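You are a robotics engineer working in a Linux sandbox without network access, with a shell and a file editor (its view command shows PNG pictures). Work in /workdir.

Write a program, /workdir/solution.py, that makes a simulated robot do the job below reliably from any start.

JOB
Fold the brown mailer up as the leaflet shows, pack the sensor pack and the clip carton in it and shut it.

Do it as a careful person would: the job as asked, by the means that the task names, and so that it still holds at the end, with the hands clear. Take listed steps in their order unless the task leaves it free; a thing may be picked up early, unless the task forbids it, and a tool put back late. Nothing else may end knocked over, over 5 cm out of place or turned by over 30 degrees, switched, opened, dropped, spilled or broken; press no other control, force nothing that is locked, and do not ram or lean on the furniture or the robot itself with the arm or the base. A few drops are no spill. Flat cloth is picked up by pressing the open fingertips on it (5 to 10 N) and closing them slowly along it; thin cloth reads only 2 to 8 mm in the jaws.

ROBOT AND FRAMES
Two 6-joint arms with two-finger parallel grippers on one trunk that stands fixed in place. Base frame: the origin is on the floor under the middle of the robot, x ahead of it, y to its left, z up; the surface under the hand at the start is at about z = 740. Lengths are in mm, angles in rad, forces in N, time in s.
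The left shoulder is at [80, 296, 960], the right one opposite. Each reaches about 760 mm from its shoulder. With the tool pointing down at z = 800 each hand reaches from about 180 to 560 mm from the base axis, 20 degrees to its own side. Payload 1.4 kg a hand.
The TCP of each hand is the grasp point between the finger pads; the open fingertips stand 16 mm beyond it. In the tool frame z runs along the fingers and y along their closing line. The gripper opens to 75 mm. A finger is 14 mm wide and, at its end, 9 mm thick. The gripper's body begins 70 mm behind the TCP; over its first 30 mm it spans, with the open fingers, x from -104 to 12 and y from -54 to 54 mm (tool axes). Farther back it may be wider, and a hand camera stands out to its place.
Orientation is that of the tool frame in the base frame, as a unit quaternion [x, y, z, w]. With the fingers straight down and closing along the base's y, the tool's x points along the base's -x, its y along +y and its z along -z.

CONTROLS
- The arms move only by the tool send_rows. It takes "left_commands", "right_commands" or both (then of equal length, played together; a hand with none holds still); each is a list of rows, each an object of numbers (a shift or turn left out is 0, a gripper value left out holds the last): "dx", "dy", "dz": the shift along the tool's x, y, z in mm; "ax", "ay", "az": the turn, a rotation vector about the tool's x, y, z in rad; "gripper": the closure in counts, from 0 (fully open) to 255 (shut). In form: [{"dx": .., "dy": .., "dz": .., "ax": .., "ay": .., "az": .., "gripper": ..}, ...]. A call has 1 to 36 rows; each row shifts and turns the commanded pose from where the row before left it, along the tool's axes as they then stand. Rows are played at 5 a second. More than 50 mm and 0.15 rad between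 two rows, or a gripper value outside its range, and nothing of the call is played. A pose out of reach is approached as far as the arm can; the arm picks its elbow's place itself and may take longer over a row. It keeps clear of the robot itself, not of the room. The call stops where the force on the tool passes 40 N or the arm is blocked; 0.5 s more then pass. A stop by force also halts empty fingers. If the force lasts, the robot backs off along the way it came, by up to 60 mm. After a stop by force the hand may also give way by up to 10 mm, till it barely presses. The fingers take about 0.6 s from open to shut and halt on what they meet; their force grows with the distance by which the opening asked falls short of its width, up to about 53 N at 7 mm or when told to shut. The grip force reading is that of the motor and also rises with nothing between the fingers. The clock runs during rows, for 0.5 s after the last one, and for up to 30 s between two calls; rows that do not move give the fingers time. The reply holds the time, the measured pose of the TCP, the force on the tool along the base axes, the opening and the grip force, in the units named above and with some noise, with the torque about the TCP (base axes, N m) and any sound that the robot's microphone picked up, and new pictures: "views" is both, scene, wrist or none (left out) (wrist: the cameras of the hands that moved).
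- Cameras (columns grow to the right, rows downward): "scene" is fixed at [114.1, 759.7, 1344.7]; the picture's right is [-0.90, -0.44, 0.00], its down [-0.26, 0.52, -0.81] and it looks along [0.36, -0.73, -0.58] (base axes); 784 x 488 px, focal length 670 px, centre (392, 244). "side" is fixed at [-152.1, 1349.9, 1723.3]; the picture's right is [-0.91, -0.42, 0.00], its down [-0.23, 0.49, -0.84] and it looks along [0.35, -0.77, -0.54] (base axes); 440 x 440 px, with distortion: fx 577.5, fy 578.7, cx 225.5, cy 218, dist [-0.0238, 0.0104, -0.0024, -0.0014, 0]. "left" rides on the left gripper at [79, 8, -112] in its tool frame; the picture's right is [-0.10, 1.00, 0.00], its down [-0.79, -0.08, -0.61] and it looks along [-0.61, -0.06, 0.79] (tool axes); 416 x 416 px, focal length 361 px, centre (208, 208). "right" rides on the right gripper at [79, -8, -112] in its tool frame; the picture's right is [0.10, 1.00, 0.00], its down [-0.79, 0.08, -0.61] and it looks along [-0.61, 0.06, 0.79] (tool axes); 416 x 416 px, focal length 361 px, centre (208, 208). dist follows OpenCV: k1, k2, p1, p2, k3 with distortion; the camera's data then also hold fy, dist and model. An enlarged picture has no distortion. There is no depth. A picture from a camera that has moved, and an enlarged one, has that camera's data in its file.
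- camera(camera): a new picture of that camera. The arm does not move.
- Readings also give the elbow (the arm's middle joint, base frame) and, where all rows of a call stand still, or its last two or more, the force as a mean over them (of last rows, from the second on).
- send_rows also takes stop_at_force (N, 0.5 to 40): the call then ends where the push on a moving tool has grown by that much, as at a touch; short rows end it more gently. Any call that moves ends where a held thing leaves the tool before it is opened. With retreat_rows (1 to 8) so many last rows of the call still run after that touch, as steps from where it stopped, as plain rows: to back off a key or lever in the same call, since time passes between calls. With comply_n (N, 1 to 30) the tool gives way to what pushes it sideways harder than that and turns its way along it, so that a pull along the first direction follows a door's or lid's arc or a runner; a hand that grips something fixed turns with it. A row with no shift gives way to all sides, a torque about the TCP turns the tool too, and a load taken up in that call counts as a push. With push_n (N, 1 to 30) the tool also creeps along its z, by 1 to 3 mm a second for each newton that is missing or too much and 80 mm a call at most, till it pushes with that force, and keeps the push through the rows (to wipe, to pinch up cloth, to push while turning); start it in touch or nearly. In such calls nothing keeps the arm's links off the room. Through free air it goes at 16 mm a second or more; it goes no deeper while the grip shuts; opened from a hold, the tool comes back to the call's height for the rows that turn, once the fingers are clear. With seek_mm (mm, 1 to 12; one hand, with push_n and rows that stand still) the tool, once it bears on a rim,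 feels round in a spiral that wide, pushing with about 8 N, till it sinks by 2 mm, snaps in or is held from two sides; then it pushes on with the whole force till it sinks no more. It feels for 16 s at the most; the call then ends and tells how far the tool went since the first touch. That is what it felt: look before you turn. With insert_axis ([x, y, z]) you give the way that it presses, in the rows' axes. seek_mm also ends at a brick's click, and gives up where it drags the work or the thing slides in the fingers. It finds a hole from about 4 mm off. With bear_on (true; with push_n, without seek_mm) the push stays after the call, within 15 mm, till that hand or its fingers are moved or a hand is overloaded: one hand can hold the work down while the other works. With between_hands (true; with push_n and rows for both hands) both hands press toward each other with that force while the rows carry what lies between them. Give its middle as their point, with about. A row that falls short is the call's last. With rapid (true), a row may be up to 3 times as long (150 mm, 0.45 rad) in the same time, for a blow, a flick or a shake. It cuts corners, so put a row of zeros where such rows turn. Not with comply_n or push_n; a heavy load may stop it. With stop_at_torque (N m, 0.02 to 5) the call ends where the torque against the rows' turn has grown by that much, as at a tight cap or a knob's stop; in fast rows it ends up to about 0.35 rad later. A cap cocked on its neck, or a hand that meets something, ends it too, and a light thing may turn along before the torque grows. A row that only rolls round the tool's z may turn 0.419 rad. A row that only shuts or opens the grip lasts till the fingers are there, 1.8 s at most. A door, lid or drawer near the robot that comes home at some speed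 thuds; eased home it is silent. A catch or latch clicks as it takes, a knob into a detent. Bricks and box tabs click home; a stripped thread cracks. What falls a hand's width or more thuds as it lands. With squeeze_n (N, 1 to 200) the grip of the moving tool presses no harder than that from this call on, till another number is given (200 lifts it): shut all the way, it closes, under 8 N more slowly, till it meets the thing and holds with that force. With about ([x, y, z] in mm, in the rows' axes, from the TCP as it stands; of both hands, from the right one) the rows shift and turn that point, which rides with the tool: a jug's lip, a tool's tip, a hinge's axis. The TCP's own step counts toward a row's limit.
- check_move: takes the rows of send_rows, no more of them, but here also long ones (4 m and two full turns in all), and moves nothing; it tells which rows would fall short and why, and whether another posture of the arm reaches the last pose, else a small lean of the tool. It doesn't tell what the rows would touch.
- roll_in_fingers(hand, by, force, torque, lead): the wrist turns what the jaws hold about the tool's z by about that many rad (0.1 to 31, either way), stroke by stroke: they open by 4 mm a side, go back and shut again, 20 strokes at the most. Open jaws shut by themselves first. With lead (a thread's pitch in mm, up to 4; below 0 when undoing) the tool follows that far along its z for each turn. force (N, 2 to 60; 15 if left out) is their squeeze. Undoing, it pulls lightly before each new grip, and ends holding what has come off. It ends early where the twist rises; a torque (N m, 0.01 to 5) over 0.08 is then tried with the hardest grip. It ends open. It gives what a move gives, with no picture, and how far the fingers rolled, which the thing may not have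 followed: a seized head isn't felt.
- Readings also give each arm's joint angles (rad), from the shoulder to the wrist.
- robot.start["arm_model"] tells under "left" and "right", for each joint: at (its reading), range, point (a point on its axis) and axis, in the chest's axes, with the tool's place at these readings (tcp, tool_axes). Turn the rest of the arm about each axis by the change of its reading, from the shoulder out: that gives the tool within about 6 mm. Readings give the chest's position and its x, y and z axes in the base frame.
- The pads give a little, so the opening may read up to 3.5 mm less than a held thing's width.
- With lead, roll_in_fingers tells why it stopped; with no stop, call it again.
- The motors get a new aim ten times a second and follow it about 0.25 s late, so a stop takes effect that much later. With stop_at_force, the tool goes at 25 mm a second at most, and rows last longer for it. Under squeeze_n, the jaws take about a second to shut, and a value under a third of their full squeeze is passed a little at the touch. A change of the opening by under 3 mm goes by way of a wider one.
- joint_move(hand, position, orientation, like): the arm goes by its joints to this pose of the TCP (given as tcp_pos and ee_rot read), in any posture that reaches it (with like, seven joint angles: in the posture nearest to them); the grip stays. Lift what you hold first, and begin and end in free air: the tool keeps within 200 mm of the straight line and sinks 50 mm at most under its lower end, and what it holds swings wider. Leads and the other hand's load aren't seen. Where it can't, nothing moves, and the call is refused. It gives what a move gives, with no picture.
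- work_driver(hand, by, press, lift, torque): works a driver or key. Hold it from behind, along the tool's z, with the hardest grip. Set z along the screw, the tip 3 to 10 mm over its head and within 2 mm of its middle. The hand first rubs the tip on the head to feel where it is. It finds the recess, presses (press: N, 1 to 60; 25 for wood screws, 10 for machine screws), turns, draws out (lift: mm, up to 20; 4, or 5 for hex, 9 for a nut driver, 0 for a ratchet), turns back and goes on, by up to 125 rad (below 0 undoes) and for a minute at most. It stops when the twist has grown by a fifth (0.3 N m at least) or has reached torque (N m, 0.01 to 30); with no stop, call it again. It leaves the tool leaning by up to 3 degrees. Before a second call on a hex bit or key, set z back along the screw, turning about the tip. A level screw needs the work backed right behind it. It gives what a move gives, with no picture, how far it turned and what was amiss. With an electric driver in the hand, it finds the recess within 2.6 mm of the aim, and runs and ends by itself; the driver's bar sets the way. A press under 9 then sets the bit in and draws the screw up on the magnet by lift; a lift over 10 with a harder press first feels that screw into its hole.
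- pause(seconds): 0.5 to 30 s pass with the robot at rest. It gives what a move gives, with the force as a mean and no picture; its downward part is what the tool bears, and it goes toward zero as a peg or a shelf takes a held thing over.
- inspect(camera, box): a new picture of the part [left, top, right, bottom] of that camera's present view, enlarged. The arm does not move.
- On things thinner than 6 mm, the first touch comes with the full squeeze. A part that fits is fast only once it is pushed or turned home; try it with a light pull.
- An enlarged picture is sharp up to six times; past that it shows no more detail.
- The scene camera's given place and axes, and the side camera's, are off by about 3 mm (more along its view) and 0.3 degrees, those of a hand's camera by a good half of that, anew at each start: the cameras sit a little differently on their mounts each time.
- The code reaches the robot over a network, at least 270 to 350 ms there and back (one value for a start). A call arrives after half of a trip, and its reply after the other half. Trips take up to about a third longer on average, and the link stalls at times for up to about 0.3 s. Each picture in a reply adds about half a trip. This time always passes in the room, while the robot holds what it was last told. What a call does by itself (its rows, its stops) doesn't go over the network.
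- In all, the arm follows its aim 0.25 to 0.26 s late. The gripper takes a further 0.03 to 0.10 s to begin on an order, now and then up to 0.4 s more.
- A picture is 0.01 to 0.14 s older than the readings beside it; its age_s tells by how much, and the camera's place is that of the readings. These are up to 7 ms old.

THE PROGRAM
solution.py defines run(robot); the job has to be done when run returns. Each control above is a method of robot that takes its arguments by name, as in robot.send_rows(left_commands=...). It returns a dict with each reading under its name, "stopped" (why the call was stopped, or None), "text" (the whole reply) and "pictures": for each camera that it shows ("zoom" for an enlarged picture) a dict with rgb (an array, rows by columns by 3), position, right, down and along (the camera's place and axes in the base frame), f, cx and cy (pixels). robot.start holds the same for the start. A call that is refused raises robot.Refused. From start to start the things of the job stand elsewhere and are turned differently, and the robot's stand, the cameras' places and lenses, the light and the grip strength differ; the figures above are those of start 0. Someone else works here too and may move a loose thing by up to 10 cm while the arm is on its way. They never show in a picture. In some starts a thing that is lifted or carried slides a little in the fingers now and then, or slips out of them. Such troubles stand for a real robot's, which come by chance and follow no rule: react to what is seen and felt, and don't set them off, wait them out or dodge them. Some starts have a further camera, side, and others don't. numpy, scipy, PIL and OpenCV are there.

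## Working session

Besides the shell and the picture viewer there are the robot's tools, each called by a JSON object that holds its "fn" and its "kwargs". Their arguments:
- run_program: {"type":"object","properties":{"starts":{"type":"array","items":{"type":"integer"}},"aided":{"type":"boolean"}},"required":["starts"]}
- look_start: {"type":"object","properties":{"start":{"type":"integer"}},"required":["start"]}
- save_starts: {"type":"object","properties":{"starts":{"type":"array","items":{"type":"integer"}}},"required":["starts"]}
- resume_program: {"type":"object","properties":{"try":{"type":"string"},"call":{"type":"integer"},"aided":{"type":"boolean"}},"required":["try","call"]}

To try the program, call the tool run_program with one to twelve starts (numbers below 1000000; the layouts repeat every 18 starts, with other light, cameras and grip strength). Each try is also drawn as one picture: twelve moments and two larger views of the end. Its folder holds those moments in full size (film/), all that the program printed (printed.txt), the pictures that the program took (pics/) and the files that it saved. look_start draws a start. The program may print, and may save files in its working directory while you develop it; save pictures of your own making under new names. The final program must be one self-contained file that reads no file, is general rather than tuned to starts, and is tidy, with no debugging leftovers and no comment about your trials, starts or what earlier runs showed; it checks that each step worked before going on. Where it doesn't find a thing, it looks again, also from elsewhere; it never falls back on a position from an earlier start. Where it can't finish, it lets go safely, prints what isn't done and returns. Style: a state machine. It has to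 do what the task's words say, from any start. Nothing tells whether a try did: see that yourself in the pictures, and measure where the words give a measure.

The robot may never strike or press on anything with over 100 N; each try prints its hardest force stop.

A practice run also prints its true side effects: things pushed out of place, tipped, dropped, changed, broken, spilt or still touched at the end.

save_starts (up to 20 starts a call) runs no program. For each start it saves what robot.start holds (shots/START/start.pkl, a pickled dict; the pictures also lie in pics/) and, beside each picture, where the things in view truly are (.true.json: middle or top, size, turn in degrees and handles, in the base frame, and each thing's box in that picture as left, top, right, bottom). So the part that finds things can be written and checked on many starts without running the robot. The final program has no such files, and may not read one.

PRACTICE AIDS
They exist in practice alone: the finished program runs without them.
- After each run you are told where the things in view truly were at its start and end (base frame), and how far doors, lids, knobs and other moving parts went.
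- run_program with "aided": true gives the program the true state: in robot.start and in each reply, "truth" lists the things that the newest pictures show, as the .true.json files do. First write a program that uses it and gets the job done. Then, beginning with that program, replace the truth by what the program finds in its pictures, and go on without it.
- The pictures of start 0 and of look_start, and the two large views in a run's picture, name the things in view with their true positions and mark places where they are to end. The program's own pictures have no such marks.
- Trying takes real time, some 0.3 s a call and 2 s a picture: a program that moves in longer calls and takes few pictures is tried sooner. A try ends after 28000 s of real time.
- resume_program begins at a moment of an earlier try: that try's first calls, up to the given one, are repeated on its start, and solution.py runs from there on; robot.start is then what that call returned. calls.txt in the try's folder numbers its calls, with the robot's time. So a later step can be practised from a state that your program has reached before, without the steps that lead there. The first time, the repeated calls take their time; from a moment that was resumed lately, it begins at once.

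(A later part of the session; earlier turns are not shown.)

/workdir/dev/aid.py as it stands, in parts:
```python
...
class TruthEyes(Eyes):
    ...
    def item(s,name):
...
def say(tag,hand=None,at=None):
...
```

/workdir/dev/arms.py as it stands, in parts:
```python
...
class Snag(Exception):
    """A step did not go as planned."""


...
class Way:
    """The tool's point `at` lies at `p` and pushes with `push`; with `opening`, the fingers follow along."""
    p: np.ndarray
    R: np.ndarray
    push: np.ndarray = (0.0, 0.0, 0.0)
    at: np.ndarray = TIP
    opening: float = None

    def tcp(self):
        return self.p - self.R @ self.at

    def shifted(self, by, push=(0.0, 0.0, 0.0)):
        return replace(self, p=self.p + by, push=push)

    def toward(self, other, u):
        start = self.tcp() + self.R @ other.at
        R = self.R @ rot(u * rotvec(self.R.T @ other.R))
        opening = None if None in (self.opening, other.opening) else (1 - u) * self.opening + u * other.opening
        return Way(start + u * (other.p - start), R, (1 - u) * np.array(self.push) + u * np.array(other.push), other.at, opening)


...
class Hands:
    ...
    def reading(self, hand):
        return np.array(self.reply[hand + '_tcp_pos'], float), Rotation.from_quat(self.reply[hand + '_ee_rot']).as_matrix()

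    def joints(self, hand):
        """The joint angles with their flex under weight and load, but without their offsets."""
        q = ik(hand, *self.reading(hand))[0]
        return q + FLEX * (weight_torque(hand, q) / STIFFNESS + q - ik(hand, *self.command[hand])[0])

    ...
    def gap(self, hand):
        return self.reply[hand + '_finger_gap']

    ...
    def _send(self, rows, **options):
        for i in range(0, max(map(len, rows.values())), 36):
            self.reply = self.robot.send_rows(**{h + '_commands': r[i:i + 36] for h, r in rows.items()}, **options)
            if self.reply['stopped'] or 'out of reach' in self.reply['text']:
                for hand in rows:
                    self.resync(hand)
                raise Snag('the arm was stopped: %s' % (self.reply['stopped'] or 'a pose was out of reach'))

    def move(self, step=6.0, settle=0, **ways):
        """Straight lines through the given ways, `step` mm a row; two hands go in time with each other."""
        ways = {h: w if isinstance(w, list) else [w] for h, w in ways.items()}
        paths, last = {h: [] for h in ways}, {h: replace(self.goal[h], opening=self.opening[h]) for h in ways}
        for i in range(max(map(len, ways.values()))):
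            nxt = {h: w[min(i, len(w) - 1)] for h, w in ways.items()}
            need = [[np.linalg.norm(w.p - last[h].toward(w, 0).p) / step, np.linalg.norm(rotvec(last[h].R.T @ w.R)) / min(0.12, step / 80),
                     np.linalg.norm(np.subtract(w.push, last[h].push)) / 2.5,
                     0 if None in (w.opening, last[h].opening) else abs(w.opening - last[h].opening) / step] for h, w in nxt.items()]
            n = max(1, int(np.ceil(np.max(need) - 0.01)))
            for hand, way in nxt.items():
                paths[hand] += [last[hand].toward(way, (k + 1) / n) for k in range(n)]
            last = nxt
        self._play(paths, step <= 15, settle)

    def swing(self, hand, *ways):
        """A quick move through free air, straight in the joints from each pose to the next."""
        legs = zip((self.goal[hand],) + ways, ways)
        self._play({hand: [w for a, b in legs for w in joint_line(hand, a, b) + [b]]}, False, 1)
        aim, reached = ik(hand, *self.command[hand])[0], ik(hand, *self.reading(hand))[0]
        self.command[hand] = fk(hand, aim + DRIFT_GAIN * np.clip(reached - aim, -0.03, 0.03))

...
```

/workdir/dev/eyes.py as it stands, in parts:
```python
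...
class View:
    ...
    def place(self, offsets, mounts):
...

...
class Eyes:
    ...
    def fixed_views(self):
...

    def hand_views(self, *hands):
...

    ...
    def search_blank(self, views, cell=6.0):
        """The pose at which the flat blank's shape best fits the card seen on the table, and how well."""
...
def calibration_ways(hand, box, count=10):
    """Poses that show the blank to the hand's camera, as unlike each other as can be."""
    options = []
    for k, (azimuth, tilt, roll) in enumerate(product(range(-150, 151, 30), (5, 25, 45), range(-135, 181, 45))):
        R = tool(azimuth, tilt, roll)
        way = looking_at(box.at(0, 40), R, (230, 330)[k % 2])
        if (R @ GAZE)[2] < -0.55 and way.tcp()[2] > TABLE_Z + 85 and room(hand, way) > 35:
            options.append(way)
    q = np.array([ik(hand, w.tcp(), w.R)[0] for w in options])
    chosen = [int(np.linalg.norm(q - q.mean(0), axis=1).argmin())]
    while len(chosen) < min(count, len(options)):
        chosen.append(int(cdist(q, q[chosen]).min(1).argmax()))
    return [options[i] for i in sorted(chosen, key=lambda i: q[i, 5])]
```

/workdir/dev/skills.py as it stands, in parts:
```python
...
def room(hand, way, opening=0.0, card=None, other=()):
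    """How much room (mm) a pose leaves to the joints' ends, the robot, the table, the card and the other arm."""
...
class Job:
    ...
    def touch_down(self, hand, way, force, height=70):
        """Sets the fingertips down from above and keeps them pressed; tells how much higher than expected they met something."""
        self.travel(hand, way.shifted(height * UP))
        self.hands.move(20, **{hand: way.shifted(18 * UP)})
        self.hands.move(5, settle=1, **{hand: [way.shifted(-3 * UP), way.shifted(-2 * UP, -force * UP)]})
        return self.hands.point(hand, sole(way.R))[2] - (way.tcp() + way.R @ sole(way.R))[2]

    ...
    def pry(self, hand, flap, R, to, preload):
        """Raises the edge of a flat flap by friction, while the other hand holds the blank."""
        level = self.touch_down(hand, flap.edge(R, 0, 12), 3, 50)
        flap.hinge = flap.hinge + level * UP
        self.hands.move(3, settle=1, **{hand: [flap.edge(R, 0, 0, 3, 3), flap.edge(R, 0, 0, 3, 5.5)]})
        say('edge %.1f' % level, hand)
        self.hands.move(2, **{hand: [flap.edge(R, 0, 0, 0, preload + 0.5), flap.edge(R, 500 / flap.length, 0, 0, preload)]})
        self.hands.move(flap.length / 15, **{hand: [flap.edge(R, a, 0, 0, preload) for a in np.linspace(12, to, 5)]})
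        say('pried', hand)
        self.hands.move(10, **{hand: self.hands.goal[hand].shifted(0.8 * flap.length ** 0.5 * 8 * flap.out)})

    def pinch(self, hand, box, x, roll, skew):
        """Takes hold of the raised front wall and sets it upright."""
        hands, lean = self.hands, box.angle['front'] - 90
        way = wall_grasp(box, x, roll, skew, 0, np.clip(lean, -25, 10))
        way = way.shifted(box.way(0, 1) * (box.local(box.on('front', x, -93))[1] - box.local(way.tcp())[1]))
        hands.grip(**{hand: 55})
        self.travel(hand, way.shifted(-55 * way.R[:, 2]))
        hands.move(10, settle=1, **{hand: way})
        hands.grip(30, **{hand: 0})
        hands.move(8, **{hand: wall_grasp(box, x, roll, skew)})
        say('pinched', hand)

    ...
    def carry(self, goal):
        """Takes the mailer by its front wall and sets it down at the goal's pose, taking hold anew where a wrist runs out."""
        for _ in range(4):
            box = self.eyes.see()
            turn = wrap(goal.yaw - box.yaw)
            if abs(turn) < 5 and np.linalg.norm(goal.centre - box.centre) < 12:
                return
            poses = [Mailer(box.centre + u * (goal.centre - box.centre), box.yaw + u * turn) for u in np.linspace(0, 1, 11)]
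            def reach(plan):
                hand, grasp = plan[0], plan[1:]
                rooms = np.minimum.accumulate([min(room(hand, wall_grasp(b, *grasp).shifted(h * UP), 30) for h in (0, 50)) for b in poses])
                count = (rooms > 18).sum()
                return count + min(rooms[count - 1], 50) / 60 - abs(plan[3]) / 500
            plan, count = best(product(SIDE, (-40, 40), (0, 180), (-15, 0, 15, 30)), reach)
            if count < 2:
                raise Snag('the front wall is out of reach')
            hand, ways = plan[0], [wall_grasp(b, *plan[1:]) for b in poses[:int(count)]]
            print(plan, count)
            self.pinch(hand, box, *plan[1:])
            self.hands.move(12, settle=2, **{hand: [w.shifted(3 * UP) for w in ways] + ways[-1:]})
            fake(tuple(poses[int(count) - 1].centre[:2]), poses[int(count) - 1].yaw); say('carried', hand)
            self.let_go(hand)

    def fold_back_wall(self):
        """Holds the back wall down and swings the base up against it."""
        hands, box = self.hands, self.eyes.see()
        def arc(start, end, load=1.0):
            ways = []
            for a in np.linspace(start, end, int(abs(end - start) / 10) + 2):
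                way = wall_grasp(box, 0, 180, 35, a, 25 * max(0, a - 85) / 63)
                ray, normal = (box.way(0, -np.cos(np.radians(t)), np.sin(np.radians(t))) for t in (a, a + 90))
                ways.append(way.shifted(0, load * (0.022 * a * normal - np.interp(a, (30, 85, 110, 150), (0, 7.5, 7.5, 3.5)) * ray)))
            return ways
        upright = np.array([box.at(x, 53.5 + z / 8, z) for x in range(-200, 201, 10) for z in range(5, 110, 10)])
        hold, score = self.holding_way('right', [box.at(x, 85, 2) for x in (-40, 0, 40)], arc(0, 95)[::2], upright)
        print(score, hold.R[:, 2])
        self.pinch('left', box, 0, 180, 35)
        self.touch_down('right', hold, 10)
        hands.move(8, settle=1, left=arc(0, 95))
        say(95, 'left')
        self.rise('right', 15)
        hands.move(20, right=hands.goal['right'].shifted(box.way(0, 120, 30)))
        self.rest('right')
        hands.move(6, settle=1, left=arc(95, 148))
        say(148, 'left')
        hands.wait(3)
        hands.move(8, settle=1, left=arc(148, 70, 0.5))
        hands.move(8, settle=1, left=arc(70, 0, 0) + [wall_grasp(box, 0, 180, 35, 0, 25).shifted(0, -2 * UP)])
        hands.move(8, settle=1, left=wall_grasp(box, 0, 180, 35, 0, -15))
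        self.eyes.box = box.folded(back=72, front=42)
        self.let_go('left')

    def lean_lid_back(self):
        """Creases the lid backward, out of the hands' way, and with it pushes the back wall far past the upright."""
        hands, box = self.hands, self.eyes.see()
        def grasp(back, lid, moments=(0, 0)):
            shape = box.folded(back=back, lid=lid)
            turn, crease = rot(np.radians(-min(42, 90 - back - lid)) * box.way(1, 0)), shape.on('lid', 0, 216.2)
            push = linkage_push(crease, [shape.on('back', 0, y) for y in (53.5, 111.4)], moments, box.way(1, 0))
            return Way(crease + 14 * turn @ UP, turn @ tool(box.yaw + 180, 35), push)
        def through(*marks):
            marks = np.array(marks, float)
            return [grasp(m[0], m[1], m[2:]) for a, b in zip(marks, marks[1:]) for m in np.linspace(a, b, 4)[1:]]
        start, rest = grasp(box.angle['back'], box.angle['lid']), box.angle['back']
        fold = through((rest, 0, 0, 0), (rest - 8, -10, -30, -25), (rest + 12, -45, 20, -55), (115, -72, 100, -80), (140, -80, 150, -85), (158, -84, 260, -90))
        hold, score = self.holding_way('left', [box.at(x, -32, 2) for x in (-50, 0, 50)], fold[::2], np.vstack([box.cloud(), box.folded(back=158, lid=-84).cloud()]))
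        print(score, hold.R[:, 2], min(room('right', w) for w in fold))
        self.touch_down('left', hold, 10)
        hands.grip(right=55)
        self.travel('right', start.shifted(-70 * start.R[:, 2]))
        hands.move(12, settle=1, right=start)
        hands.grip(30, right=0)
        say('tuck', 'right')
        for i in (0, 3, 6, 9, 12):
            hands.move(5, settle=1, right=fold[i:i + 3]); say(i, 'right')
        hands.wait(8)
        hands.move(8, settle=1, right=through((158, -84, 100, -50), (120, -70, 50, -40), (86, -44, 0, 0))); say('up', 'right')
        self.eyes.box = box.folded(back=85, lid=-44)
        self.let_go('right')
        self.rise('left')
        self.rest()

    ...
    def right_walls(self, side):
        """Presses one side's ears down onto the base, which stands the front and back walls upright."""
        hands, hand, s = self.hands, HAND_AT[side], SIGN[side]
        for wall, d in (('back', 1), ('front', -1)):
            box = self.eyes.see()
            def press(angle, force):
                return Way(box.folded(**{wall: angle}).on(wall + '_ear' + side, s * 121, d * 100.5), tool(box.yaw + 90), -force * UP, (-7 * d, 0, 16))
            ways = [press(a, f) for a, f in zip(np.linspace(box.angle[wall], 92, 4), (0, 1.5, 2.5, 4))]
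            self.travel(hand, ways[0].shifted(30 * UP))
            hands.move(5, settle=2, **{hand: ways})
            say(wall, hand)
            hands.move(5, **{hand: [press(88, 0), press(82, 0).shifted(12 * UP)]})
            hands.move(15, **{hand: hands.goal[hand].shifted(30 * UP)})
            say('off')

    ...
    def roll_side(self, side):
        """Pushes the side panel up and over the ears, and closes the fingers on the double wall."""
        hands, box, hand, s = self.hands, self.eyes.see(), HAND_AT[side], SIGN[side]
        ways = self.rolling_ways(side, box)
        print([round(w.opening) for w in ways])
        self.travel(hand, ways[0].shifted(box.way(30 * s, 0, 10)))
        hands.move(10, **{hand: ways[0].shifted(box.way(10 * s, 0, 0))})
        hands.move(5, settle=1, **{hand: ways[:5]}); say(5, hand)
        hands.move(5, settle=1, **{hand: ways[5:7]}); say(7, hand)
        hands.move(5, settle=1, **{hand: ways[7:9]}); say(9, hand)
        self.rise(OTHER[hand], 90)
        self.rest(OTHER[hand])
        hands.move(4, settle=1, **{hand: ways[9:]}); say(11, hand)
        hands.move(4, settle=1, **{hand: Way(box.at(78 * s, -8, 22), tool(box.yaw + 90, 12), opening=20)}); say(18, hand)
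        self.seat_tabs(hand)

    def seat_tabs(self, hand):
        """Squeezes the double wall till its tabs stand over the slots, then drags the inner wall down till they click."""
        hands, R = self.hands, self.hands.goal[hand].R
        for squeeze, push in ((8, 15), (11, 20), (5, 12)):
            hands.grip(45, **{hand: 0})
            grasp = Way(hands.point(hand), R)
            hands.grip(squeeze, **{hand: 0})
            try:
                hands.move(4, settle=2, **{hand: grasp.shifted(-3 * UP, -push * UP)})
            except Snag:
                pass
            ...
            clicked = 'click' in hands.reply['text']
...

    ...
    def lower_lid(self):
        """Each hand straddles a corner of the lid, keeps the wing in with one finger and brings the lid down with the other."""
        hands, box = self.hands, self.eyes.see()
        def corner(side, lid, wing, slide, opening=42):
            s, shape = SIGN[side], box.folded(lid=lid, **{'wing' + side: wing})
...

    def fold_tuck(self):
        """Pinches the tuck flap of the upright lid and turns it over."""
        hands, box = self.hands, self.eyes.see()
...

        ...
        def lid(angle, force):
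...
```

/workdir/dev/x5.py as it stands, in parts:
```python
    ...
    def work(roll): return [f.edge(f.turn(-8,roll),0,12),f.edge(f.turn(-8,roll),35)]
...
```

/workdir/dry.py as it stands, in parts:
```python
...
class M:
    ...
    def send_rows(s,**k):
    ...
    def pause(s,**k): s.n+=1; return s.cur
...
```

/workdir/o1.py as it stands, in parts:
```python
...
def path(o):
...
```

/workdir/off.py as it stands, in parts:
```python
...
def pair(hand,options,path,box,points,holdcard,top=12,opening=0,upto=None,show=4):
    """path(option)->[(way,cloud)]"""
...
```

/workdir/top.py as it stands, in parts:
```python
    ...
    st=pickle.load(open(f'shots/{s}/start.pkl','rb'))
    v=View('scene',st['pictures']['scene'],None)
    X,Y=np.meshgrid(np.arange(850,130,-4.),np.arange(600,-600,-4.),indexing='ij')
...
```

```bash
mkdir -p /workdir/src && cd /workdir/src && cat > a_arm.py <<'E'
"""Folds the mailer as its leaflet shows, packs the sensor pack and the clip carton in it, and shuts it.

The job is a state machine (Job.run): each state does one step, looks at the result and names the next state.
Lengths are in mm and forces in N; the mailer's angles are in degrees, the joints' in rad.
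"""
from collections import Counter
from dataclasses import dataclass, replace
from functools import lru_cache, partial
from itertools import product

import cv2
import numpy as np
from scipy.spatial.distance import cdist
from scipy.spatial.transform import Rotation

# ---------------------------------------------------------------- geometry

TABLE_Z = 740.0
UP = np.array([0, 0, 1.0])
DOWN = np.diag([-1.0, 1.0, -1.0])


def unit(v):
    return np.asarray(v, float) / np.linalg.norm(v)


def rot(v):
    return cv2.Rodrigues(np.array(v, float))[0]


def rotvec(R):
    return Rotation.from_matrix(R).as_rotvec()


def rot_z(a):
    c, s = np.cos(a), np.sin(a)
    return np.array([[c, -s, 0], [s, c, 0], [0, 0, 1.0]])


def heading(v):
    return np.degrees(np.arctan2(v[1], v[0]))


def wrap(degrees, period=360):
    return (degrees + period / 2) % period - period / 2


def tool(azimuth, tilt=0.0, roll=0.0):
    """Fingers down, leaning by tilt so that they point toward azimuth; roll is about the vertical before the lean (degrees)."""
    az, t, r = np.radians([azimuth, tilt, roll])
    return rot_z(az) @ rot([0, -t, 0]) @ rot_z(r) @ DOWN


def best(options, score):
    """The option with the highest score, and that score."""
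    return max(((option, score(option)) for option in options), key=lambda pair: pair[1])


# ---------------------------------------------------------------- the arms

SIDE = {'left': 1.0, 'right': -1.0}
OTHER = {'left': 'right', 'right': 'left'}
Q_LO = np.array([-2.583, -1.536, 0.035, -1.536, 0.035, -2.059])
Q_HI = np.array([3.019, 2.059, 3.054, 1.536, 3.107, 2.059])
Q_REF = np.array([0, 0, np.pi / 2, np.pi / 2, np.pi / 2, 0])
LINK_MASS = np.array([0, 1.47, 0.98, 0.47, 0.4, 0.7])


def chain(hand, q):
    """A point on each joint's axis and the TCP, the axes, and the tool's orientation."""
    s = SIDE[hand]
    pts = np.array([[60, 0, 919.1], [80, 0, 960], [80, 0, 1224], [325, 0, 1284], [325, 0, 1210], [325, 0, 1174.7], [281, 0, 1043.7]])
    pts[:, 1] = 300 * s
    axes = np.array([[0, 0, -s], [0, 1, 0], [0, 1, 0], [0, 1, 0], [s, 0, 0], [0, 0, s]], float)
    R = DOWN
    for j in range(6):
        turn = rot(axes[j] * (q[j] - Q_REF[j]))
        pts[j + 1:] = (pts[j + 1:] - pts[j]) @ turn.T + pts[j]
        axes[j + 1:] = axes[j + 1:] @ turn.T
        R = turn @ R
    return pts, axes, R


def fk(hand, q):
    pts, _, R = chain(hand, q)
    return pts[6], R


def ik(hand, p, R):
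    """Joint angles for a tool pose and how far inside the joints' ranges they lie (below 0: out of reach)."""
    s = SIDE[hand]
    w = p - R @ [44.0, 0, 166.3] - [60, 300 * s, 960]
    yaw = np.arctan2(w[1], w[0])
    T = rot_z(-yaw) @ R
    z = T[:, 2]
    pitch = np.arctan2(-z[0], -z[2])
    lean = np.arcsin(np.clip(z[1], -1, 1))
    rest = (rot([0, pitch, 0]) @ rot([lean, 0, 0])).T @ T @ DOWN.T
    roll = np.arctan2(rest[1, 0], rest[0, 0])
    r = np.hypot(w[0], w[1]) - 20 + 74 * np.sin(pitch)
    h = w[2] + 74 * np.cos(pitch)
    a, b, d = 264.0, np.hypot(245, 60), np.hypot(r, h)
    bend = np.arccos(np.clip((d * d - a * a - b * b) / (2 * a * b), -1, 1))
    q2 = np.arctan2(r, h) - np.arctan2(b * np.sin(bend), a + b * np.cos(bend))
    q3 = bend + np.arctan2(60, 245)
    q = np.array([-s * yaw, q2, q3, pitch + np.pi - q2 - q3, np.pi / 2 + s * lean, s * roll])
    return q, min((q - Q_LO).min(), (Q_HI - q).min(), (a + b - d) / 100)


def foot_pose(hand, error):
    """The turn and shift by which an arm's foot stands off its nominal place."""
    foot, turn = np.array([60, 300 * SIDE[hand], 919.0]), rot(error[9:])
    return turn, foot + error[6:9] - turn @ foot


def true_fk(hand, q, error):
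    """As fk, for an arm with this error: six joint offsets, and the shift and turn of its foot."""
    (p, R), (turn, shift) = fk(hand, q + error[:6]), foot_pose(hand, error)
    return shift + turn @ p, turn @ R


def true_ik(hand, p, R, error):
    turn, shift = foot_pose(hand, error)
    return ik(hand, turn.T @ (p - shift), turn.T @ R)[0] - error[:6]


def weight_torque(hand, q):
    pts, axes, R = chain(hand, q)
    centres = np.vstack([pts[0], (pts[1:4] + pts[2:5]) / 2, pts[5], pts[6] + R @ [-40, 0, -90]])
    masses = np.cumsum(LINK_MASS[::-1])[::-1, None]
    levers = np.cumsum((LINK_MASS[:, None] * centres)[::-1], 0)[::-1] - masses * pts[:6]
    return (axes * np.cross(levers / 1000, -9.81 * UP)).sum(1)


@lru_cache
def tool_balls(opening):
    half = opening / 2
    rail = max(32, half + 3)
    parts = [((0, y, 8), (-4, y + 10 * np.sign(y), -55), 7.5) for y in (-half - 3, half + 3)]
    parts += [((-8, y, 0), (-90, y + 8 * np.sign(y), -58), 8) for y in (-half - 4, half + 4)]
    parts += [((x, -rail, -78), (x, rail, -78), 15) for x in (-6, -48, -88)]
    parts += [((-44, 0, -100), (-44, 0, -175), 31), ((-85, 0, -95), (-85, 0, -100), 15)]
    parts += [((0, 0, -120), (82, 0, -118), 12), ((82, 0, -116), (84, 0, -118), 19)]
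    return np.vstack([np.linspace(a, b, 7) for a, b, _ in parts]), np.repeat([r for _, _, r in parts], 7)


def arm_balls(hand, p, R, opening=0.0):
    """The gripper and the arm behind it as balls: centres and radii."""
    pts, axes, _ = chain(hand, ik(hand, p, R)[0])
    out = axes[4] * SIDE[hand]
    links = [np.linspace(a, b, 7) for a, b in ((pts[4] + 35 * out, pts[4] + 62 * out), (pts[3], pts[4]), (pts[2], pts[3]))]
    C, r = tool_balls(round(opening))
    return np.vstack([p + C @ R.T] + links), np.r_[r, np.repeat([45, 50, 45], 7)]


def ball_gap(a, b):
    return (cdist(a[0], b[0]) - a[1][:, None] - b[1]).min()


E
cat > b_hands.py <<'E'
# ---------------------------------------------------------------- moving the hands

STIFFNESS = np.array([80, 80, 80, 10, 10, 10.0])
FRICTION_LAG = np.radians([0.15, 0.45, 0.4, 0.25, 0.14, 0.16])
DRIFT_GAIN = np.array([0.5, 0.25, 0.25, 0.35, 0.5, 0.5])
FLEX = 0.1
TIP = (0.0, 0.0, 16.0)
ROW_KEYS = ('dx', 'dy', 'dz', 'ax', 'ay', 'az')


class Snag(Exception):
    """A step did not go as planned."""


@dataclass
class Way:
    """The tool's point `at` lies at `p` and pushes with `push`; with `opening`, the fingers follow along."""
    p: np.ndarray
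    R: np.ndarray
    push: np.ndarray = (0.0, 0.0, 0.0)
    at: np.ndarray = TIP
    opening: float = None

    def tcp(self):
        return self.p - self.R @ self.at

    def shifted(self, by, push=(0.0, 0.0, 0.0)):
        return replace(self, p=self.p + by, push=push)

    def backed(self, by):
        return self.shifted(-by * self.R[:, 2])

    def toward(self, other, u):
        start = self.tcp() + self.R @ other.at
        R = self.R @ rot(u * rotvec(self.R.T @ other.R))
        opening = None if None in (self.opening, other.opening) else (1 - u) * self.opening + u * other.opening
        return Way(start + u * (other.p - start), R, (1 - u) * np.array(self.push) + u * np.array(other.push), other.at, opening)


def joint_line(hand, start, end):
    a, b = (ik(hand, w.tcp(), w.R)[0] for w in (start, end))
    n = int(np.abs((b - a) / [0.08, 0.08, 0.08, 0.12, 0.12, 0.13]).max()) + 1
    return [Way(*fk(hand, a + (b - a) * (k + 1) / n), at=(0, 0, 0)) for k in range(n - 1)] + [end]


def compliance(hand, way):
    """How far the tool's point gives way, in mm for each N."""
    pts, axes, _ = chain(hand, ik(hand, way.tcp(), way.R)[0])
    levers = np.cross(axes, way.p - pts[:6])
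    return levers.T / STIFFNESS @ levers / 1000


class Hands:
    """Moves the tools in true coordinates, allowing for the joints' offsets, softness and friction."""

    def __init__(self, robot):
        self.robot, self.reply = robot, robot.start
        self.offset = {h: np.zeros(12) for h in SIDE}
        self.command, self.goal, self.lag = {}, {}, {}
        self.opening = {h: self.gap(h) for h in SIDE}
        for hand in SIDE:
            self.resync(hand)

    def reading(self, hand):
        return np.array(self.reply[hand + '_tcp_pos'], float), Rotation.from_quat(self.reply[hand + '_ee_rot']).as_matrix()

    def joints(self, hand):
        """The joint angles with their flex under weight and load, but without their offsets."""
        q = ik(hand, *self.reading(hand))[0]
        return q + FLEX * (weight_torque(hand, q) / STIFFNESS + q - ik(hand, *self.command[hand])[0])

    def pose(self, hand):
        return true_fk(hand, self.joints(hand), self.offset[hand])

    def point(self, hand, at=TIP):
        p, R = self.pose(hand)
        return p + R @ at

    def gap(self, hand):
        return self.reply[hand + '_finger_gap']

    def resync(self, hand):
        self.command[hand] = self.reading(hand)
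        self.goal[hand] = Way(self.point(hand), self.pose(hand)[1])
        self.lag[hand] = np.zeros(6)

    def recalibrate(self, hand, offset):
        self.offset[hand] = offset
        self.goal[hand] = Way(self.point(hand), self.pose(hand)[1])

    def move(self, step, settle=0, **ways):
        """Straight lines through the given ways, `step` mm a row; two hands go in time with each other."""
        ways = {h: w if isinstance(w, list) else [w] for h, w in ways.items()}
        paths, last = {h: [] for h in ways}, {h: replace(self.goal[h], opening=self.opening[h]) for h in ways}
        for i in range(max(map(len, ways.values()))):
            ahead = {h: w[min(i, len(w) - 1)] for h, w in ways.items()}
            need = [[np.linalg.norm(w.p - last[h].toward(w, 0).p) / step,
                     np.linalg.norm(rotvec(last[h].R.T @ w.R)) / min(0.12, step / 80),
                     np.linalg.norm(np.subtract(w.push, last[h].push)) / 2.5,
                     0 if None in (w.opening, last[h].opening) else abs(w.opening - last[h].opening) / step] for h, w in ahead.items()]
            n = max(1, int(np.ceil(np.max(need) - 0.01)))
            for hand, way in ahead.items():
                paths[hand] += [last[hand].toward(way, (k + 1) / n) for k in range(n)]
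            last = ahead
        self._play(paths, step <= 15, settle)

    def swing(self, hand, *ways):
        """A quick move through free air, straight in the joints from each pose to the next."""
        legs = zip((self.goal[hand],) + ways, ways)
        self._play({hand: [w for a, b in legs for w in joint_line(hand, a, b) + [b]]}, False, 1)
        aim, reached = ik(hand, *self.command[hand])[0], ik(hand, *self.reading(hand))[0]
        self.command[hand] = fk(hand, aim + DRIFT_GAIN * np.clip(reached - aim, -0.03, 0.03))

    def grip(self, squeeze=200, **openings):
        self._send({h: [self._closure(h, w)] for h, w in openings.items()}, squeeze_n=squeeze)

    def wait(self, seconds):
        self.reply = self.robot.pause(seconds=seconds)

    def picture(self, *hands):
        self._send({h: [{'dx': 0.0}] * 2 for h in hands}, views='wrist')
        return self.reply['pictures']

    def _closure(self, hand, opening):
        self.opening[hand] = opening
        return {'gripper': float(np.clip(255 * (1 - opening / 75), 0, 255))}

    def _aim(self, hand, way, slow):
        """The pose to command so that the tool comes to lie, and push, as the way says."""
        before, q = (true_ik(hand, w.tcp(), w.R, self.offset[hand]) for w in (self.goal[hand], way))
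        self.lag[hand] = np.clip(self.lag[hand] + 2 * (q - before), -FRICTION_LAG, FRICTION_LAG)
        self.goal[hand] = replace(way, opening=None)
        pts, axes, _ = chain(hand, q)
        torque = np.cross(axes, pts[6] + way.R @ way.at - pts[:6]) @ way.push / 1000
        give = ((1 + FLEX) * torque - FLEX * weight_torque(hand, q)) / STIFFNESS
        return fk(hand, q + slow * self.lag[hand] + give)

    def _play(self, paths, slow, settle):
        rows = {h: [] for h in paths}
        for ways in zip(*paths.values()):
            steps = {}
            for hand, way in zip(paths, ways):
                (p0, R0), (p1, R1) = self.command[hand], self._aim(hand, way, slow)
                steps[hand] = R0.T @ (p1 - p0), rotvec(R0.T @ R1)
                self.command[hand] = p1, R1
            n = max(int(max(np.linalg.norm(d) / 49, np.linalg.norm(a) / 0.149)) + 1 for d, a in steps.values())
            for (hand, (d, a)), way in zip(steps.items(), ways):
                rows[hand] += [dict(zip(ROW_KEYS, np.r_[rot(a * i / n).T @ d / n, a / n].tolist())) for i in range(n)]
                if way.opening is not None and abs(way.opening - self.opening[hand]) > 3.2:
                    rows[hand][-1].update(self._closure(hand, way.opening))
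        self._send({h: r + [{'dx': 0.0}] * settle for h, r in rows.items()})

    def _send(self, rows, **options):
        for i in range(0, max(map(len, rows.values())), 36):
            try:
                self.reply = self.robot.send_rows(**{h + '_commands': r[i:i + 36] for h, r in rows.items()}, **options)
                trouble = self.reply['stopped'] or ('out of reach' in self.reply['text'] and 'a pose was out of reach')
            except self.robot.Refused as refusal:
                trouble = refusal
            if trouble:
                for hand in rows:
                    self.resync(hand)
                raise Snag('the arm was stopped: %s' % trouble)


E
cat > c_model.py <<'E'
# ---------------------------------------------------------------- the mailer and the items
# The mailer's frame lies in the middle of its base: x toward its right wall, y toward its back wall and lid.

SIGN = {'R': 1.0, 'L': -1.0}
HAND_AT = {'R': 'right', 'L': 'left'}
ITEM_SIZE = {'sensor pack': (105.0, 50.0, 17.0), 'clip carton': (75.0, 46.0, 17.0)}


def die_cut():
    """For each panel of the blank: its parent, a point and the axis of its crease, and its outline."""
    notch = [(10 * np.cos(a), -111.3 + 10 * np.sin(a)) for a in np.linspace(np.pi, 0, 6)]
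    corner = [(51.5 + 22 * np.cos(a), 246.3 + 22 * np.sin(a)) for a in np.linspace(0, np.pi / 2, 5)]
    ear = [(83.3, 55.5), (129.5, 55.5), (133, 59.5), (133, 93.5), (108.5, 107.5), (83.3, 109.5)]
    panels = {
        'base': (None, (0, 0), (1, 0), [(85.7, -53.5), (85.7, 53.5), (-85.7, 53.5), (-85.7, -53.5)]),
        'front': ('base', (0, -53.5), (-1, 0), [(83.3, -111.3), (83.3, -53.5), (-83.3, -53.5), (-83.3, -111.3)] + notch),
        'back': ('base', (0, 53.5), (1, 0), [(83.3, 53.5), (83.3, 111.4), (-83.3, 111.4), (-83.3, 53.5)]),
        'lid': ('back', (0, 111.4), (1, 0), [(77.6, 111.4), (77.6, 216.2), (-77.6, 216.2), (-77.6, 111.4)]),
        'tuck': ('lid', (0, 216.2), (1, 0), [(73.5, 216.2)] + corner + [(-x, y) for x, y in corner[::-1]] + [(-73.5, 216.2)]),
    }
    for side, s in (('R', 1), ('L', -1)):
        flaps = {
            'front_ear': ('front', 83.3, [(x, -y) for x, y in ear[::-1]]),
            'back_ear': ('back', 83.3, ear),
            'outer': ('base', 85.7, [(85.7, -54.3), (143.8, -54.3), (143.8, 54.3), (85.7, 54.3)]),
            'top': ('outer' + side, 143.8, [(143.8, -51.3), (148.8, -51.1), (148.8, 51.1), (143.8, 51.3)]),
            'inner': ('top' + side, 148.8, [(148.8, -51.1), (205, -48.5), (205, 48.5), (148.8, 51.1)]),
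            'wing': ('lid', 77.6, [(77.6, 113), (88, 115), (103, 125), (116, 140.5), (127.3, 158), (127.3, 194), (77.6, 211)]),
        }
        for name, (parent, x, outline) in flaps.items():
            panels[name + side] = (parent, (s * x, 0), (0, -s), [(s * u, v) for u, v in outline][::s])
    return {name: (parent, np.array([*hinge, 1.0]), np.array([*axis, 0.0]), np.array(outline, float))
            for name, (parent, hinge, axis, outline) in panels.items()}


def inside(poly, pts):
    a, b = poly, np.roll(poly, -1, 0)
    x, y = pts[..., 0, None], pts[..., 1, None]
    crossings = ((a[:, 1] > y) != (b[:, 1] > y)) & (x < (b[:, 0] - a[:, 0]) * (y - a[:, 1]) / (b[:, 1] - a[:, 1] + 1e-12) + a[:, 0])
    return crossings.sum(-1) % 2 == 1


def rim(poly, gap):
    """Points along an outline, and its outward normals there."""
    pts, normals = [], []
    for a, b in zip(poly, np.roll(poly, -1, 0)):
        n, t = max(1, round(np.linalg.norm(b - a) / gap)), unit(b - a)
        pts += [(*(a + (b - a) * (i + 0.5) / n), 1.0) for i in range(n)]
        normals += [(t[1], -t[0], 0.0)] * n
    return np.array(pts), np.array(normals)


def surface(poly, gap=10.0):
    """Points all over a panel."""
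    grid = np.array(list(product(*[np.arange(a + gap / 2, b, gap) for a, b in zip(poly.min(0), poly.max(0))], [1.0]))).reshape(-1, 3)
    return np.vstack([rim(poly, 0.7 * gap)[0], grid[inside(poly, grid)]])


PANELS = die_cut()
SURFACES = {name: surface(panel[3]) for name, panel in PANELS.items()}
RIMS = {name: rim(panel[3], 3.5) for name, panel in PANELS.items()}


class Placed:
    """Something that lies flat at a place, turned by yaw."""

    def __init__(self, centre, yaw, z=TABLE_Z):
        self.centre, self.yaw = np.array([centre[0], centre[1], z], float), wrap(yaw)

    def axes(self):
        return rot_z(np.radians(self.yaw))

    def way(self, x, y, z=0.0):
        return self.axes() @ [x, y, z]

    def at(self, x, y, z=0.0):
        return self.centre + self.way(x, y, z)

    def local(self, p):
        return (p - self.centre) @ self.axes()

    def near(self, other, mm, degrees, period=360):
        return np.linalg.norm(self.centre - other.centre) < mm and abs(wrap(self.yaw - other.yaw, period)) < degrees


class Mailer(Placed):
    """Where the mailer lies and how far each panel is folded."""

    def __init__(self, centre, yaw, angle=None):
        super().__init__(centre, yaw)
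        self.angle = dict(angle or dict.fromkeys(PANELS, 0.0))

    def folded(self, **angles):
        return Mailer(self.centre, self.yaw, {**self.angle, **angles})

    def moved(self, centre, yaw):
        return Mailer(centre, yaw, self.angle)

    def frames(self):
        """For each panel, the turn and shift that take its flat outline to its place in the room."""
        out = {'base': (self.axes(), self.centre)}
        for name, (parent, hinge, axis, _) in PANELS.items():
            if parent:
                (R, t), turn = out[parent], rot(axis * np.radians(self.angle[name]))
                out[name] = R @ turn, t + R @ (hinge - turn @ hinge)
        return out

    def on(self, name, x, y, z=1.0):
        R, t = self.frames()[name]
        return t + R @ [x, y, z]

    def normal(self, name):
        """The normal of a panel's inner face."""
        return self.frames()[name][0][:, 2]

    def points(self):
        return np.vstack([t + SURFACES[name] @ R.T for name, (R, t) in self.frames().items()])

    def raised(self):
        pts = self.points()
        return pts[pts[:, 2] > TABLE_Z + 4]


def item_points(name, place):
    """Points over the top of an item."""
    length, width, height = ITEM_SIZE[name]
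    return np.array([place.at(length * u, width * v, height) for u in np.linspace(-0.5, 0.5, 7) for v in (-0.5, 0, 0.5)])


E
cat > e_plan.py <<'E'
# ---------------------------------------------------------------- shaping the moves

CREASE_STIFFNESS = 0.0135


def support(R, direction):
    """The point of the shut fingertips that leads when they move in this direction."""
    x, y, _ = np.tanh(8 * (direction @ R))
    return np.array([7 * x, 9 * y, 16.0])


def sole(R):
    return support(R, -UP)


def tool_gap(way, opening, cloud):
    """The least distance from the gripper, apart from its very tips, to these points."""
    x, y, z = ((cloud - way.tcp()) @ way.R).T
    s, y = 16 - z, np.abs(y)
    between = opening / 2 - y if opening else -y - 99
    fingers = 16 - s, s - 81, x - 7, -(x + 7 + s) / 1.41, y - opening / 2 - np.interp(s, (25, 81), (9, 29)), between
    body = 81 - s, s - 118, x - 12, -x - 104, y - max(45, opening / 2 + 17)
    wrist = 103 - s, s - 230, np.hypot(x + 44, y) - 32
    camera = 112 - s, s - 160, -x, x - 103, y - 28
    return min(np.max(part, 0).min() for part in (fingers, body, wrist, camera))


def looking_at(target, R, distance):
    """The pose in which the hand's camera looks past the fingertips at `target` from this far."""
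    return Way(np.asarray(target) - distance * R @ unit([-0.5, 0.0, 0.86]), R, at=(79.0, 0.0, -112.0))


def rest_way(hand):
    return looking_at((400, 0, TABLE_Z + 50), tool(-80 * SIDE[hand], 25), 450)


def leaning(box, sideways, forward, roll=0):
    """The tool pointing down, its wrist leaning toward the mailer's right and toward its front (degrees)."""
    return rot(box.way(0, np.radians(sideways))) @ tool(box.yaw + 90, forward, roll)


def on_face(box, name, x, y, R, force):
    """The fingertips pressing on a panel's outer face."""
    return Way(box.on(name, x, y, 0), R, force * box.normal(name), support(R, box.normal(name)))


def wall_grasp(box, x, roll, skew, raised=0.0, lean=0.0):
    """The pinch on the upright front wall, with the base raised about the back crease and the wall leaning back."""
    crease = box.at(x, 53.5 - 107 * np.cos(np.radians(raised)), 1 + 107 * np.sin(np.radians(raised)))
    turn = rot(np.radians(-lean) * box.way(1, 0))
    return Way(crease + 30 * turn @ UP, turn @ tool(box.yaw + roll, skew))


def linkage_push(point, creases, moments, axis):
    """The force at a point that gives these moments (N mm) at two parallel creases."""
    levers = np.cross(axis, point - np.array(creases))
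    return levers.T @ np.linalg.solve(levers @ levers.T + 40 * np.eye(2), moments)


class Flap:
    """A panel turning on its crease, seen in the section that lies `along` mm from the middle of the crease."""

    def __init__(self, box, name, along=0.0):
        parent, hinge, axis, outline = PANELS[name]
        (R, t), out = box.frames()[parent], np.cross(UP, axis)
        depth = (outline - hinge[:2]) @ out[:2]
        span = outline[np.abs(depth) < 1] @ np.abs(axis[:2])
        self.hinge = t + R @ (hinge + np.abs(axis) * (span.mean() + along))
        self.out, self.up, self.length = R @ out, R[:, 2], depth.max()
        self.stiffness, self.rest = CREASE_STIFFNESS * np.ptp(span), box.angle[name]

    def moment(self, angle):
        return self.stiffness * np.clip(angle - self.rest, 0, 0.45 * angle + 4)

    def ray(self, angle):
        return np.cos(np.radians(angle)) * self.out + np.sin(np.radians(angle)) * self.up

    def turn(self, tilt, roll, skew=0):
        """The tool with the flat of its fingers toward the crease, leaning away from it by tilt and along it by skew."""
        return rot(np.radians(skew) * self.out) @ tool(heading(-self.out), tilt, roll)

    def face(self, R, angle, radius, load=1.0, bite=0.0):
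        """The fingertips on the panel's outer face; while it is flatter than the fingers, its edge lies on their flat."""
        normal = self.ray(angle + 90)
        if normal @ R[:, 2] < 0:
            grip = 2.5 * np.clip(-4 * (normal @ R[:, 2]) - 2.2, 0, 1) * self.ray(angle)
            at = support(R, -self.out) - (self.length - radius) * UP
            return Way(self.hinge + self.length * self.ray(angle), R, load * (self.moment(angle) / self.length * normal - grip), at)
        push = load * self.moment(angle) / radius * (normal - bite * self.ray(angle))
        return Way(self.hinge + radius * self.ray(angle) - normal, R, push, support(R, normal - 0.5 * self.out * (angle < 90)))

    def arc(self, R, start, end, radius, load=1.0, bite=0.0):
        return [self.face(R, a, radius, load, bite) for a in np.linspace(start, end, int(abs(end - start) / 12) + 2)]

    def edge(self, R, angle, beyond=0.0, down=0.0, inward=0.0):
        """The fingertips against the panel's free edge."""
        push = -down * UP - inward * self.ray(angle) + self.moment(angle) / self.length * self.ray(angle + 90)
        return Way(self.hinge + (self.length + beyond) * self.ray(angle) - UP, R, push, support(R, -self.out))


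def rolling_ways(box, side):
    """The ways that push a side panel up and curl it over the ears; halfway the other finger comes to lie on the outer wall."""
    s = SIGN[side]

    def contact(outer, curl, lean, opening=None):
        top = min(0.8 * curl, 100)
        shape = box.folded(**{'outer' + side: outer, 'top' + side: top, 'inner' + side: curl - top})
        R, normal = leaning(box, s * lean, 10 * (outer + curl > 190)), shape.normal('inner' + side)
        inward, steep = np.sign(box.way(-s, 0) @ R[:, 1]), normal @ R[:, 2] > 0
        point = shape.on('inner' + side, s * (188 if steep else 205), -5, 0)
        if opening is None:
            opening = (shape.on('outer' + side, s * 120, 0, 0) - point) @ box.way(s, 0) / np.cos(np.radians(lean))
        at = (0, inward * (opening / 2 + 4.5) + 4.5 * np.tanh(8 * normal @ R[:, 1]), 16 if steep else 1)
        creases, moments = [shape.on('outer' + side, s * x, 0) for x in (85.7, 143.8)], (0.66 * outer + 6, 0.62 * top + 6)
        push = linkage_push(point, creases, moments, box.way(0, -s)) * min(1, outer / 40) if outer + curl < 160 else -2 * UP
        return Way(point, R, push, at, opening)

    outer, curl = box.angle['outer' + side], box.angle['top' + side] + box.angle['inner' + side]
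    marks = [(28, 36, 42, 0), (44, 42, 42, 30), (60, 46, 42, 64), (78, 52, 42, 64), (92, 62, 42, 64),
             (95, 76, 36), (95, 92, 27), (93, 108, 14), (91, 124, 0), (90, 140, 0)]
    marks = [(max(m[0], outer), max(m[1], curl), *m[2:]) for m in marks if m[0] + m[1] > min(outer + curl + 25, 190)]
    return [contact(*m) for m in [(outer, curl, 42, 0), (outer + 12, curl + 8, 42, 0)] + marks]


E
```

```text
(no output)
```

```bash
cd /workdir/src && cat > f_job.py <<'E'
# ---------------------------------------------------------------- the job

PLATFORM = (165.0, 865.0)
PACKING_PLACE = Placed((420, 0), -90)
SEARCH_SPOTS = [(400, 350), (400, -330), (420, 0), (520, 200), (520, -200), (280, 200), (280, -200), (500, 480), (500, -450)]
EARS = {side: ('back_ear' + side, 'front_ear' + side) for side in SIGN}
SIDE_WALL = {side: ('outer' + side, 'top' + side, 'inner' + side) for side in SIGN}


class Mover:
    """Gets the hands about without touching anything, and looks at the work."""

    def __init__(self, robot):
        self.hands = Hands(robot)
        self.eyes = Eyes(robot, self.hands)
        self.box, self.items = None, {}
        self.depth = 585.0

    def obstacles(self, *shapes):
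        """Points of the items and of the card's raised parts, as it is and in these further shapes."""
        card = [box.raised() for box in (self.box,) + shapes if box]
        return np.vstack([np.zeros((0, 3))] + card + [item_points(*item) for item in self.items.items()])

    def room(self, hand, way, opening=0.0, things=(), other=()):
        """How much room (mm) a pose leaves to the joints' ends, the robot, the table, the leaflet, things and the other arm."""
        margin = 250 * ik(hand, way.tcp(), way.R)[1]
        if margin < 0:
            return margin - 100
        C, r = arm_balls(hand, way.tcp(), way.R, opening)
        off_tip = np.linalg.norm(C - way.tcp() - way.R @ TIP, axis=1) > 42 + opening / 5
        gaps = [margin,
                (np.hypot(np.maximum(C[:, 0] - PLATFORM[0], 0), np.maximum(C[:, 2] - PLATFORM[1], 0)) - r).min(),
                2 * (C[:, 2] - r - TABLE_Z)[off_tip].min(),
                (self.depth + 10 + 0.3 * (C[:, 2] - TABLE_Z) - C[:, 0] - r).min()]
        if len(things):
            gaps += [2 * tool_gap(way, opening, things), (cdist(C[-21:], things).min(1) - r[-21:]).min()]
        return min(gaps + [ball_gap((C, r), balls) - 5 for balls in other])

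    def least_room(self, hand, ways, *surroundings):
        return min(self.room(hand, way, *surroundings) for way in ways)

    def travel(self, hand, way):
        """Brings a hand to a pose by the shortest way that clears the work and the other arm."""
        hands = self.hands
        start, other = hands.goal[hand].shifted(0), hands.goal[OTHER[hand]]
        around = hands.gap(hand), self.obstacles(), [arm_balls(OTHER[hand], other.tcp(), other.R, hands.gap(OTHER[hand]))]

        def lifted(w, height, along):
            back = unit(UP - along * w.R[:, 2])
            return w.shifted(max(0, TABLE_Z + height - (w.tcp() + w.R @ TIP)[2]) / back[2] * back)

        need, found = min(self.least_room(hand, [start, way], *around), 35) - 3, []
        for height, along in [(0, 0)] + list(product((90, 130, 170, 210, 250), (0, 3))):
            route = [lifted(start, height, along), lifted(way, height, along), way] if height else [way]
            poses = [w for a, b in zip([start] + route, route) for w in joint_line(hand, a, b)]
            found.append((self.least_room(hand, poses, *around), route))
            if found[-1][0] > need:
                break
        score, route = max(found, key=lambda pair: pair[0])
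        say('tight %s %.0f need %.0f' % (hand, score, need), when=score < 6)
        hands.swing(hand, *route)

    def rest(self, *hands):
        for hand in hands or SIDE:
            way = Way(np.array([300, 340 * SIDE[hand], 930.0]), DOWN)
            if np.linalg.norm(self.hands.goal[hand].tcp() - way.tcp()) > 20:
                self.travel(hand, way)

    def rise(self, hand, by=70):
        goal = self.hands.goal[hand]
        self.hands.move(6, **{hand: [goal.shifted(0), goal.shifted(10 * UP)]})
        self.hands.move(25, **{hand: goal.shifted(by * UP)})

    def let_go(self, hand):
        self.hands.grip(**{hand: 40})
        self.hands.move(12, **{hand: self.hands.goal[hand].backed(50)})
        self.rest(hand)

    def back_off(self):
        """Frees the hands from whatever they touch."""
        hands = self.hands
        for hand in SIDE:
            try:
                if hands.point(hand)[2] < TABLE_Z + 185:
                    hands.resync(hand)
                    hands.grip(**{hand: min(75, hands.gap(hand) + 14)})
                    hands.move(8, **{hand: hands.goal[hand].backed(30).shifted(12 * UP)})
            except Snag as snag:
                print('backing off:', snag)
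        for hand in SIDE:
            try:
                self.rest(hand)
            except Snag as snag:
                print('backing off:', snag)

    def views_from(self, hand, ways):
        self.rest(OTHER[hand])
        views = []
        for way in ways:
            self.travel(hand, way)
            views += self.eyes.hand_views(hand)
        return views

    def look(self, panels):
        """Looks at the mailer from both sides and from the front, and fits its place and the angles of these panels."""
        self.rest()
        self.hands.grip(left=0, right=0)
        target, things, views = self.box.points().mean(0) + 25 * UP, self.obstacles(), []
        for hand, s in SIDE.items():
            ways = []
            for azimuth, distance in ((-80, 410), (-15, 380)):
                options = [(looking_at(target, tool(s * azimuth + turn, tilt), distance + more), abs(turn) / 3 + abs(tilt - 20) / 2 + more / 8)
                           for turn in (-25, 0, 25) for tilt in (10, 20, 35) for more in (0, 50)]
                ways.append(best(options, lambda o: min(self.room(hand, o[0], 0, things), 45) - o[1])[0][0])
            views += self.views_from(hand, ways)
        self.rest()
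        self.box = self.eyes.fit_mailer(views, self.box, panels)

    def overlook(self, hand, target):
        """A pose from which the hand's camera looks steeply down on a place."""
        things = self.obstacles()
        options = [(looking_at(target, tool(azimuth, tilt), 340), tilt) for azimuth in range(-90, 91, 30) for tilt in (-15, 0, 15, 30)]
        return best(options, lambda o: min(self.room(hand, o[0], 75, things), 40) - o[1] / 3)[0][0]

    def find(self, name):
        """Looks for an item where it was last seen, and then all over the table."""
        last = [self.items.pop(name).centre] if name in self.items else []
        for spot in last + [np.array([x, y, TABLE_Z]) for x, y in SEARCH_SPOTS]:
            hand = 'left' if spot[1] > 0 else 'right'
            self.hands.grip(**{hand: 75})
            place = self.eyes.spot_item(name, self.views_from(hand, [self.overlook(hand, spot)]), self.box, self.items)
            if place:
                self.items[name] = place
                return place
        raise Snag('the %s is nowhere to be seen' % name)

    def survey(self):
        """Finds the flat blank and the items, and measures the arms' offsets on the blank's outline."""
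        hands, eyes = self.hands, self.eyes
        hands.grip(left=0, right=0)
        self.rest()
        views = eyes.fixed_views()
        for hand, s in SIDE.items():
            views += self.views_from(hand, [looking_at((420, y, TABLE_Z), tool(azimuth * s, 5), 400) for y, azimuth in ((300 * s, 0), (50 + 30 * s, -45))])
        box = eyes.search_blank(views)
        eyes.calibrate(views, box, (45, 35, 25, 16, 10, 6, 4))
        self.depth = max(self.depth, box.points()[:, 0].max() + 15)
        close = [view for hand in SIDE for view in self.views_from(hand, self.calibration_ways(hand, box))]
        quality = eyes.calibrate(views + close, box, (16, 10, 6, 4, 3, 3))
        say('quality %.2f' % quality)
        if quality < 0.4:
            raise Snag('the blank is not seen clearly')
        self.box = box
        for name in ITEM_SIZE:
            place = eyes.spot_item(name, views, box, self.items)
            if place:
                self.items[name] = place
            self.depth = max(self.depth, self.find(name).centre[0] + 60)

    def calibration_ways(self, hand, box, count=10):
        """Poses that show the blank to the hand's camera, as unlike each other as can be."""
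        options = []
        for k, (azimuth, tilt, roll) in enumerate(product(range(-150, 151, 30), (5, 25, 45), range(-135, 181, 45))):
            way = looking_at(box.at(0, 40), tool(azimuth, tilt, roll), (230, 330)[k % 2])
            if way.p[2] > TABLE_Z + 0.55 * (230, 330)[k % 2] and way.tcp()[2] > TABLE_Z + 85 and self.room(hand, way) > 35:
                options.append(way)
        if not options:
            return []
        q = np.array([ik(hand, w.tcp(), w.R)[0] for w in options])
        chosen = [int(np.linalg.norm(q - q.mean(0), axis=1).argmin())]
        while len(chosen) < min(count, len(options)):
            chosen.append(int(cdist(q, q[chosen]).min(1).argmax()))
        return [options[i] for i in sorted(chosen, key=lambda i: q[i, 5])]


class Folder(Mover):
    """The steps of the job, one method each."""

    def touch_down(self, hand, way, force, height=70):
        """Sets the fingertips down from above and keeps them pressed; tells how much higher than expected they met something."""
        self.travel(hand, way.shifted(height * UP))
        self.hands.move(20, **{hand: way.shifted(18 * UP)})
        self.hands.move(5, settle=1, **{hand: [way.shifted(-3 * UP), way.shifted(-2 * UP, -force * UP)]})
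        return self.hands.point(hand, sole(way.R))[2] - (way.tcp() + way.R @ sole(way.R))[2]

    def holding_way(self, hand, points, work, things):
        """The roomiest way to press on one of these points while the other hand goes through `work`, and its room."""
        other = [arm_balls(OTHER[hand], w.tcp(), w.R) for w in work]
        turns = [tool(azimuth, tilt, roll) for azimuth in range(-150, 151, 25) for tilt in (15, 30, 45) for roll in (-90, -45, 0, 45, 90)]
        way, _ = best((Way(p, R, at=sole(R)) for p in points for R in turns),
                      lambda w: min(40, self.room(hand, w, 0, things, other)) - 10 * w.R[2, 2])
        say('holder %.0f' % self.room(hand, way, 0, things, other), when=self.room(hand, way, 0, things, other) < 15)
        return way, self.room(hand, way, 0, things, other)

    def pry(self, hand, flap, R, to):
        """Raises the edge of a flat flap by friction, while the other hand holds the blank."""
        hands = self.hands
        level = self.touch_down(hand, flap.edge(R, 0, 12), 3, 50)
        flap.hinge = flap.hinge + np.clip(level, -3, 3) * UP
        hands.move(3, settle=1, **{hand: [flap.edge(R, 0, 0, 3, 3), flap.edge(R, 0, 0, 3, 5.5)]})
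        say('edge %.1f' % level, hand)
        hands.move(2, **{hand: [flap.edge(R, 0, 0, 0, 3.5), flap.edge(R, 500 / flap.length, 0, 0, 3)]})
        hands.move(flap.length / 15, **{hand: [flap.edge(R, a, 0, 0, 3) for a in np.linspace(12, to, 5)]})
        say('pried', hand)
        hands.move(10, **{hand: hands.goal[hand].shifted(min(6.4 * flap.length ** 0.5, flap.length - 25) * flap.out)})
        hands.move(20, **{hand: hands.goal[hand].shifted(40 * UP)})
        self.rise(OTHER[hand])

    # ---- getting hold of the blank

    def front_plan(self, tilts, path, end):
        """The best hand, section of the front wall and tool for this path, the other hand's hold, and the room that they have."""
        box, things, plans = self.box, self.obstacles(self.box.folded(front=end)), []

        def score(hand, along, tilt, roll, skew):
            wall = Flap(box, 'front', along)
            ways = path(wall, wall.turn(tilt, roll, skew))
            digging = max(0, -wall.out @ compliance(hand, ways[0]) @ UP) * (tilt < 0)
            room = self.least_room(hand, ways, 0, things[things[:, 2] < TABLE_Z + 18] if not box.angle['front'] else ())
            return min(room, 35) - 20 * digging - abs(tilt - tilts[0]) / 4 - abs(skew) / 4 - abs(along) / 20

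        for hand in SIDE:
            (along, *turn), room = best(product((-55, -35, 35, 55), tilts, (90, -90), (-20, 0, 20)), lambda o: score(hand, *o))
            if room > 0:
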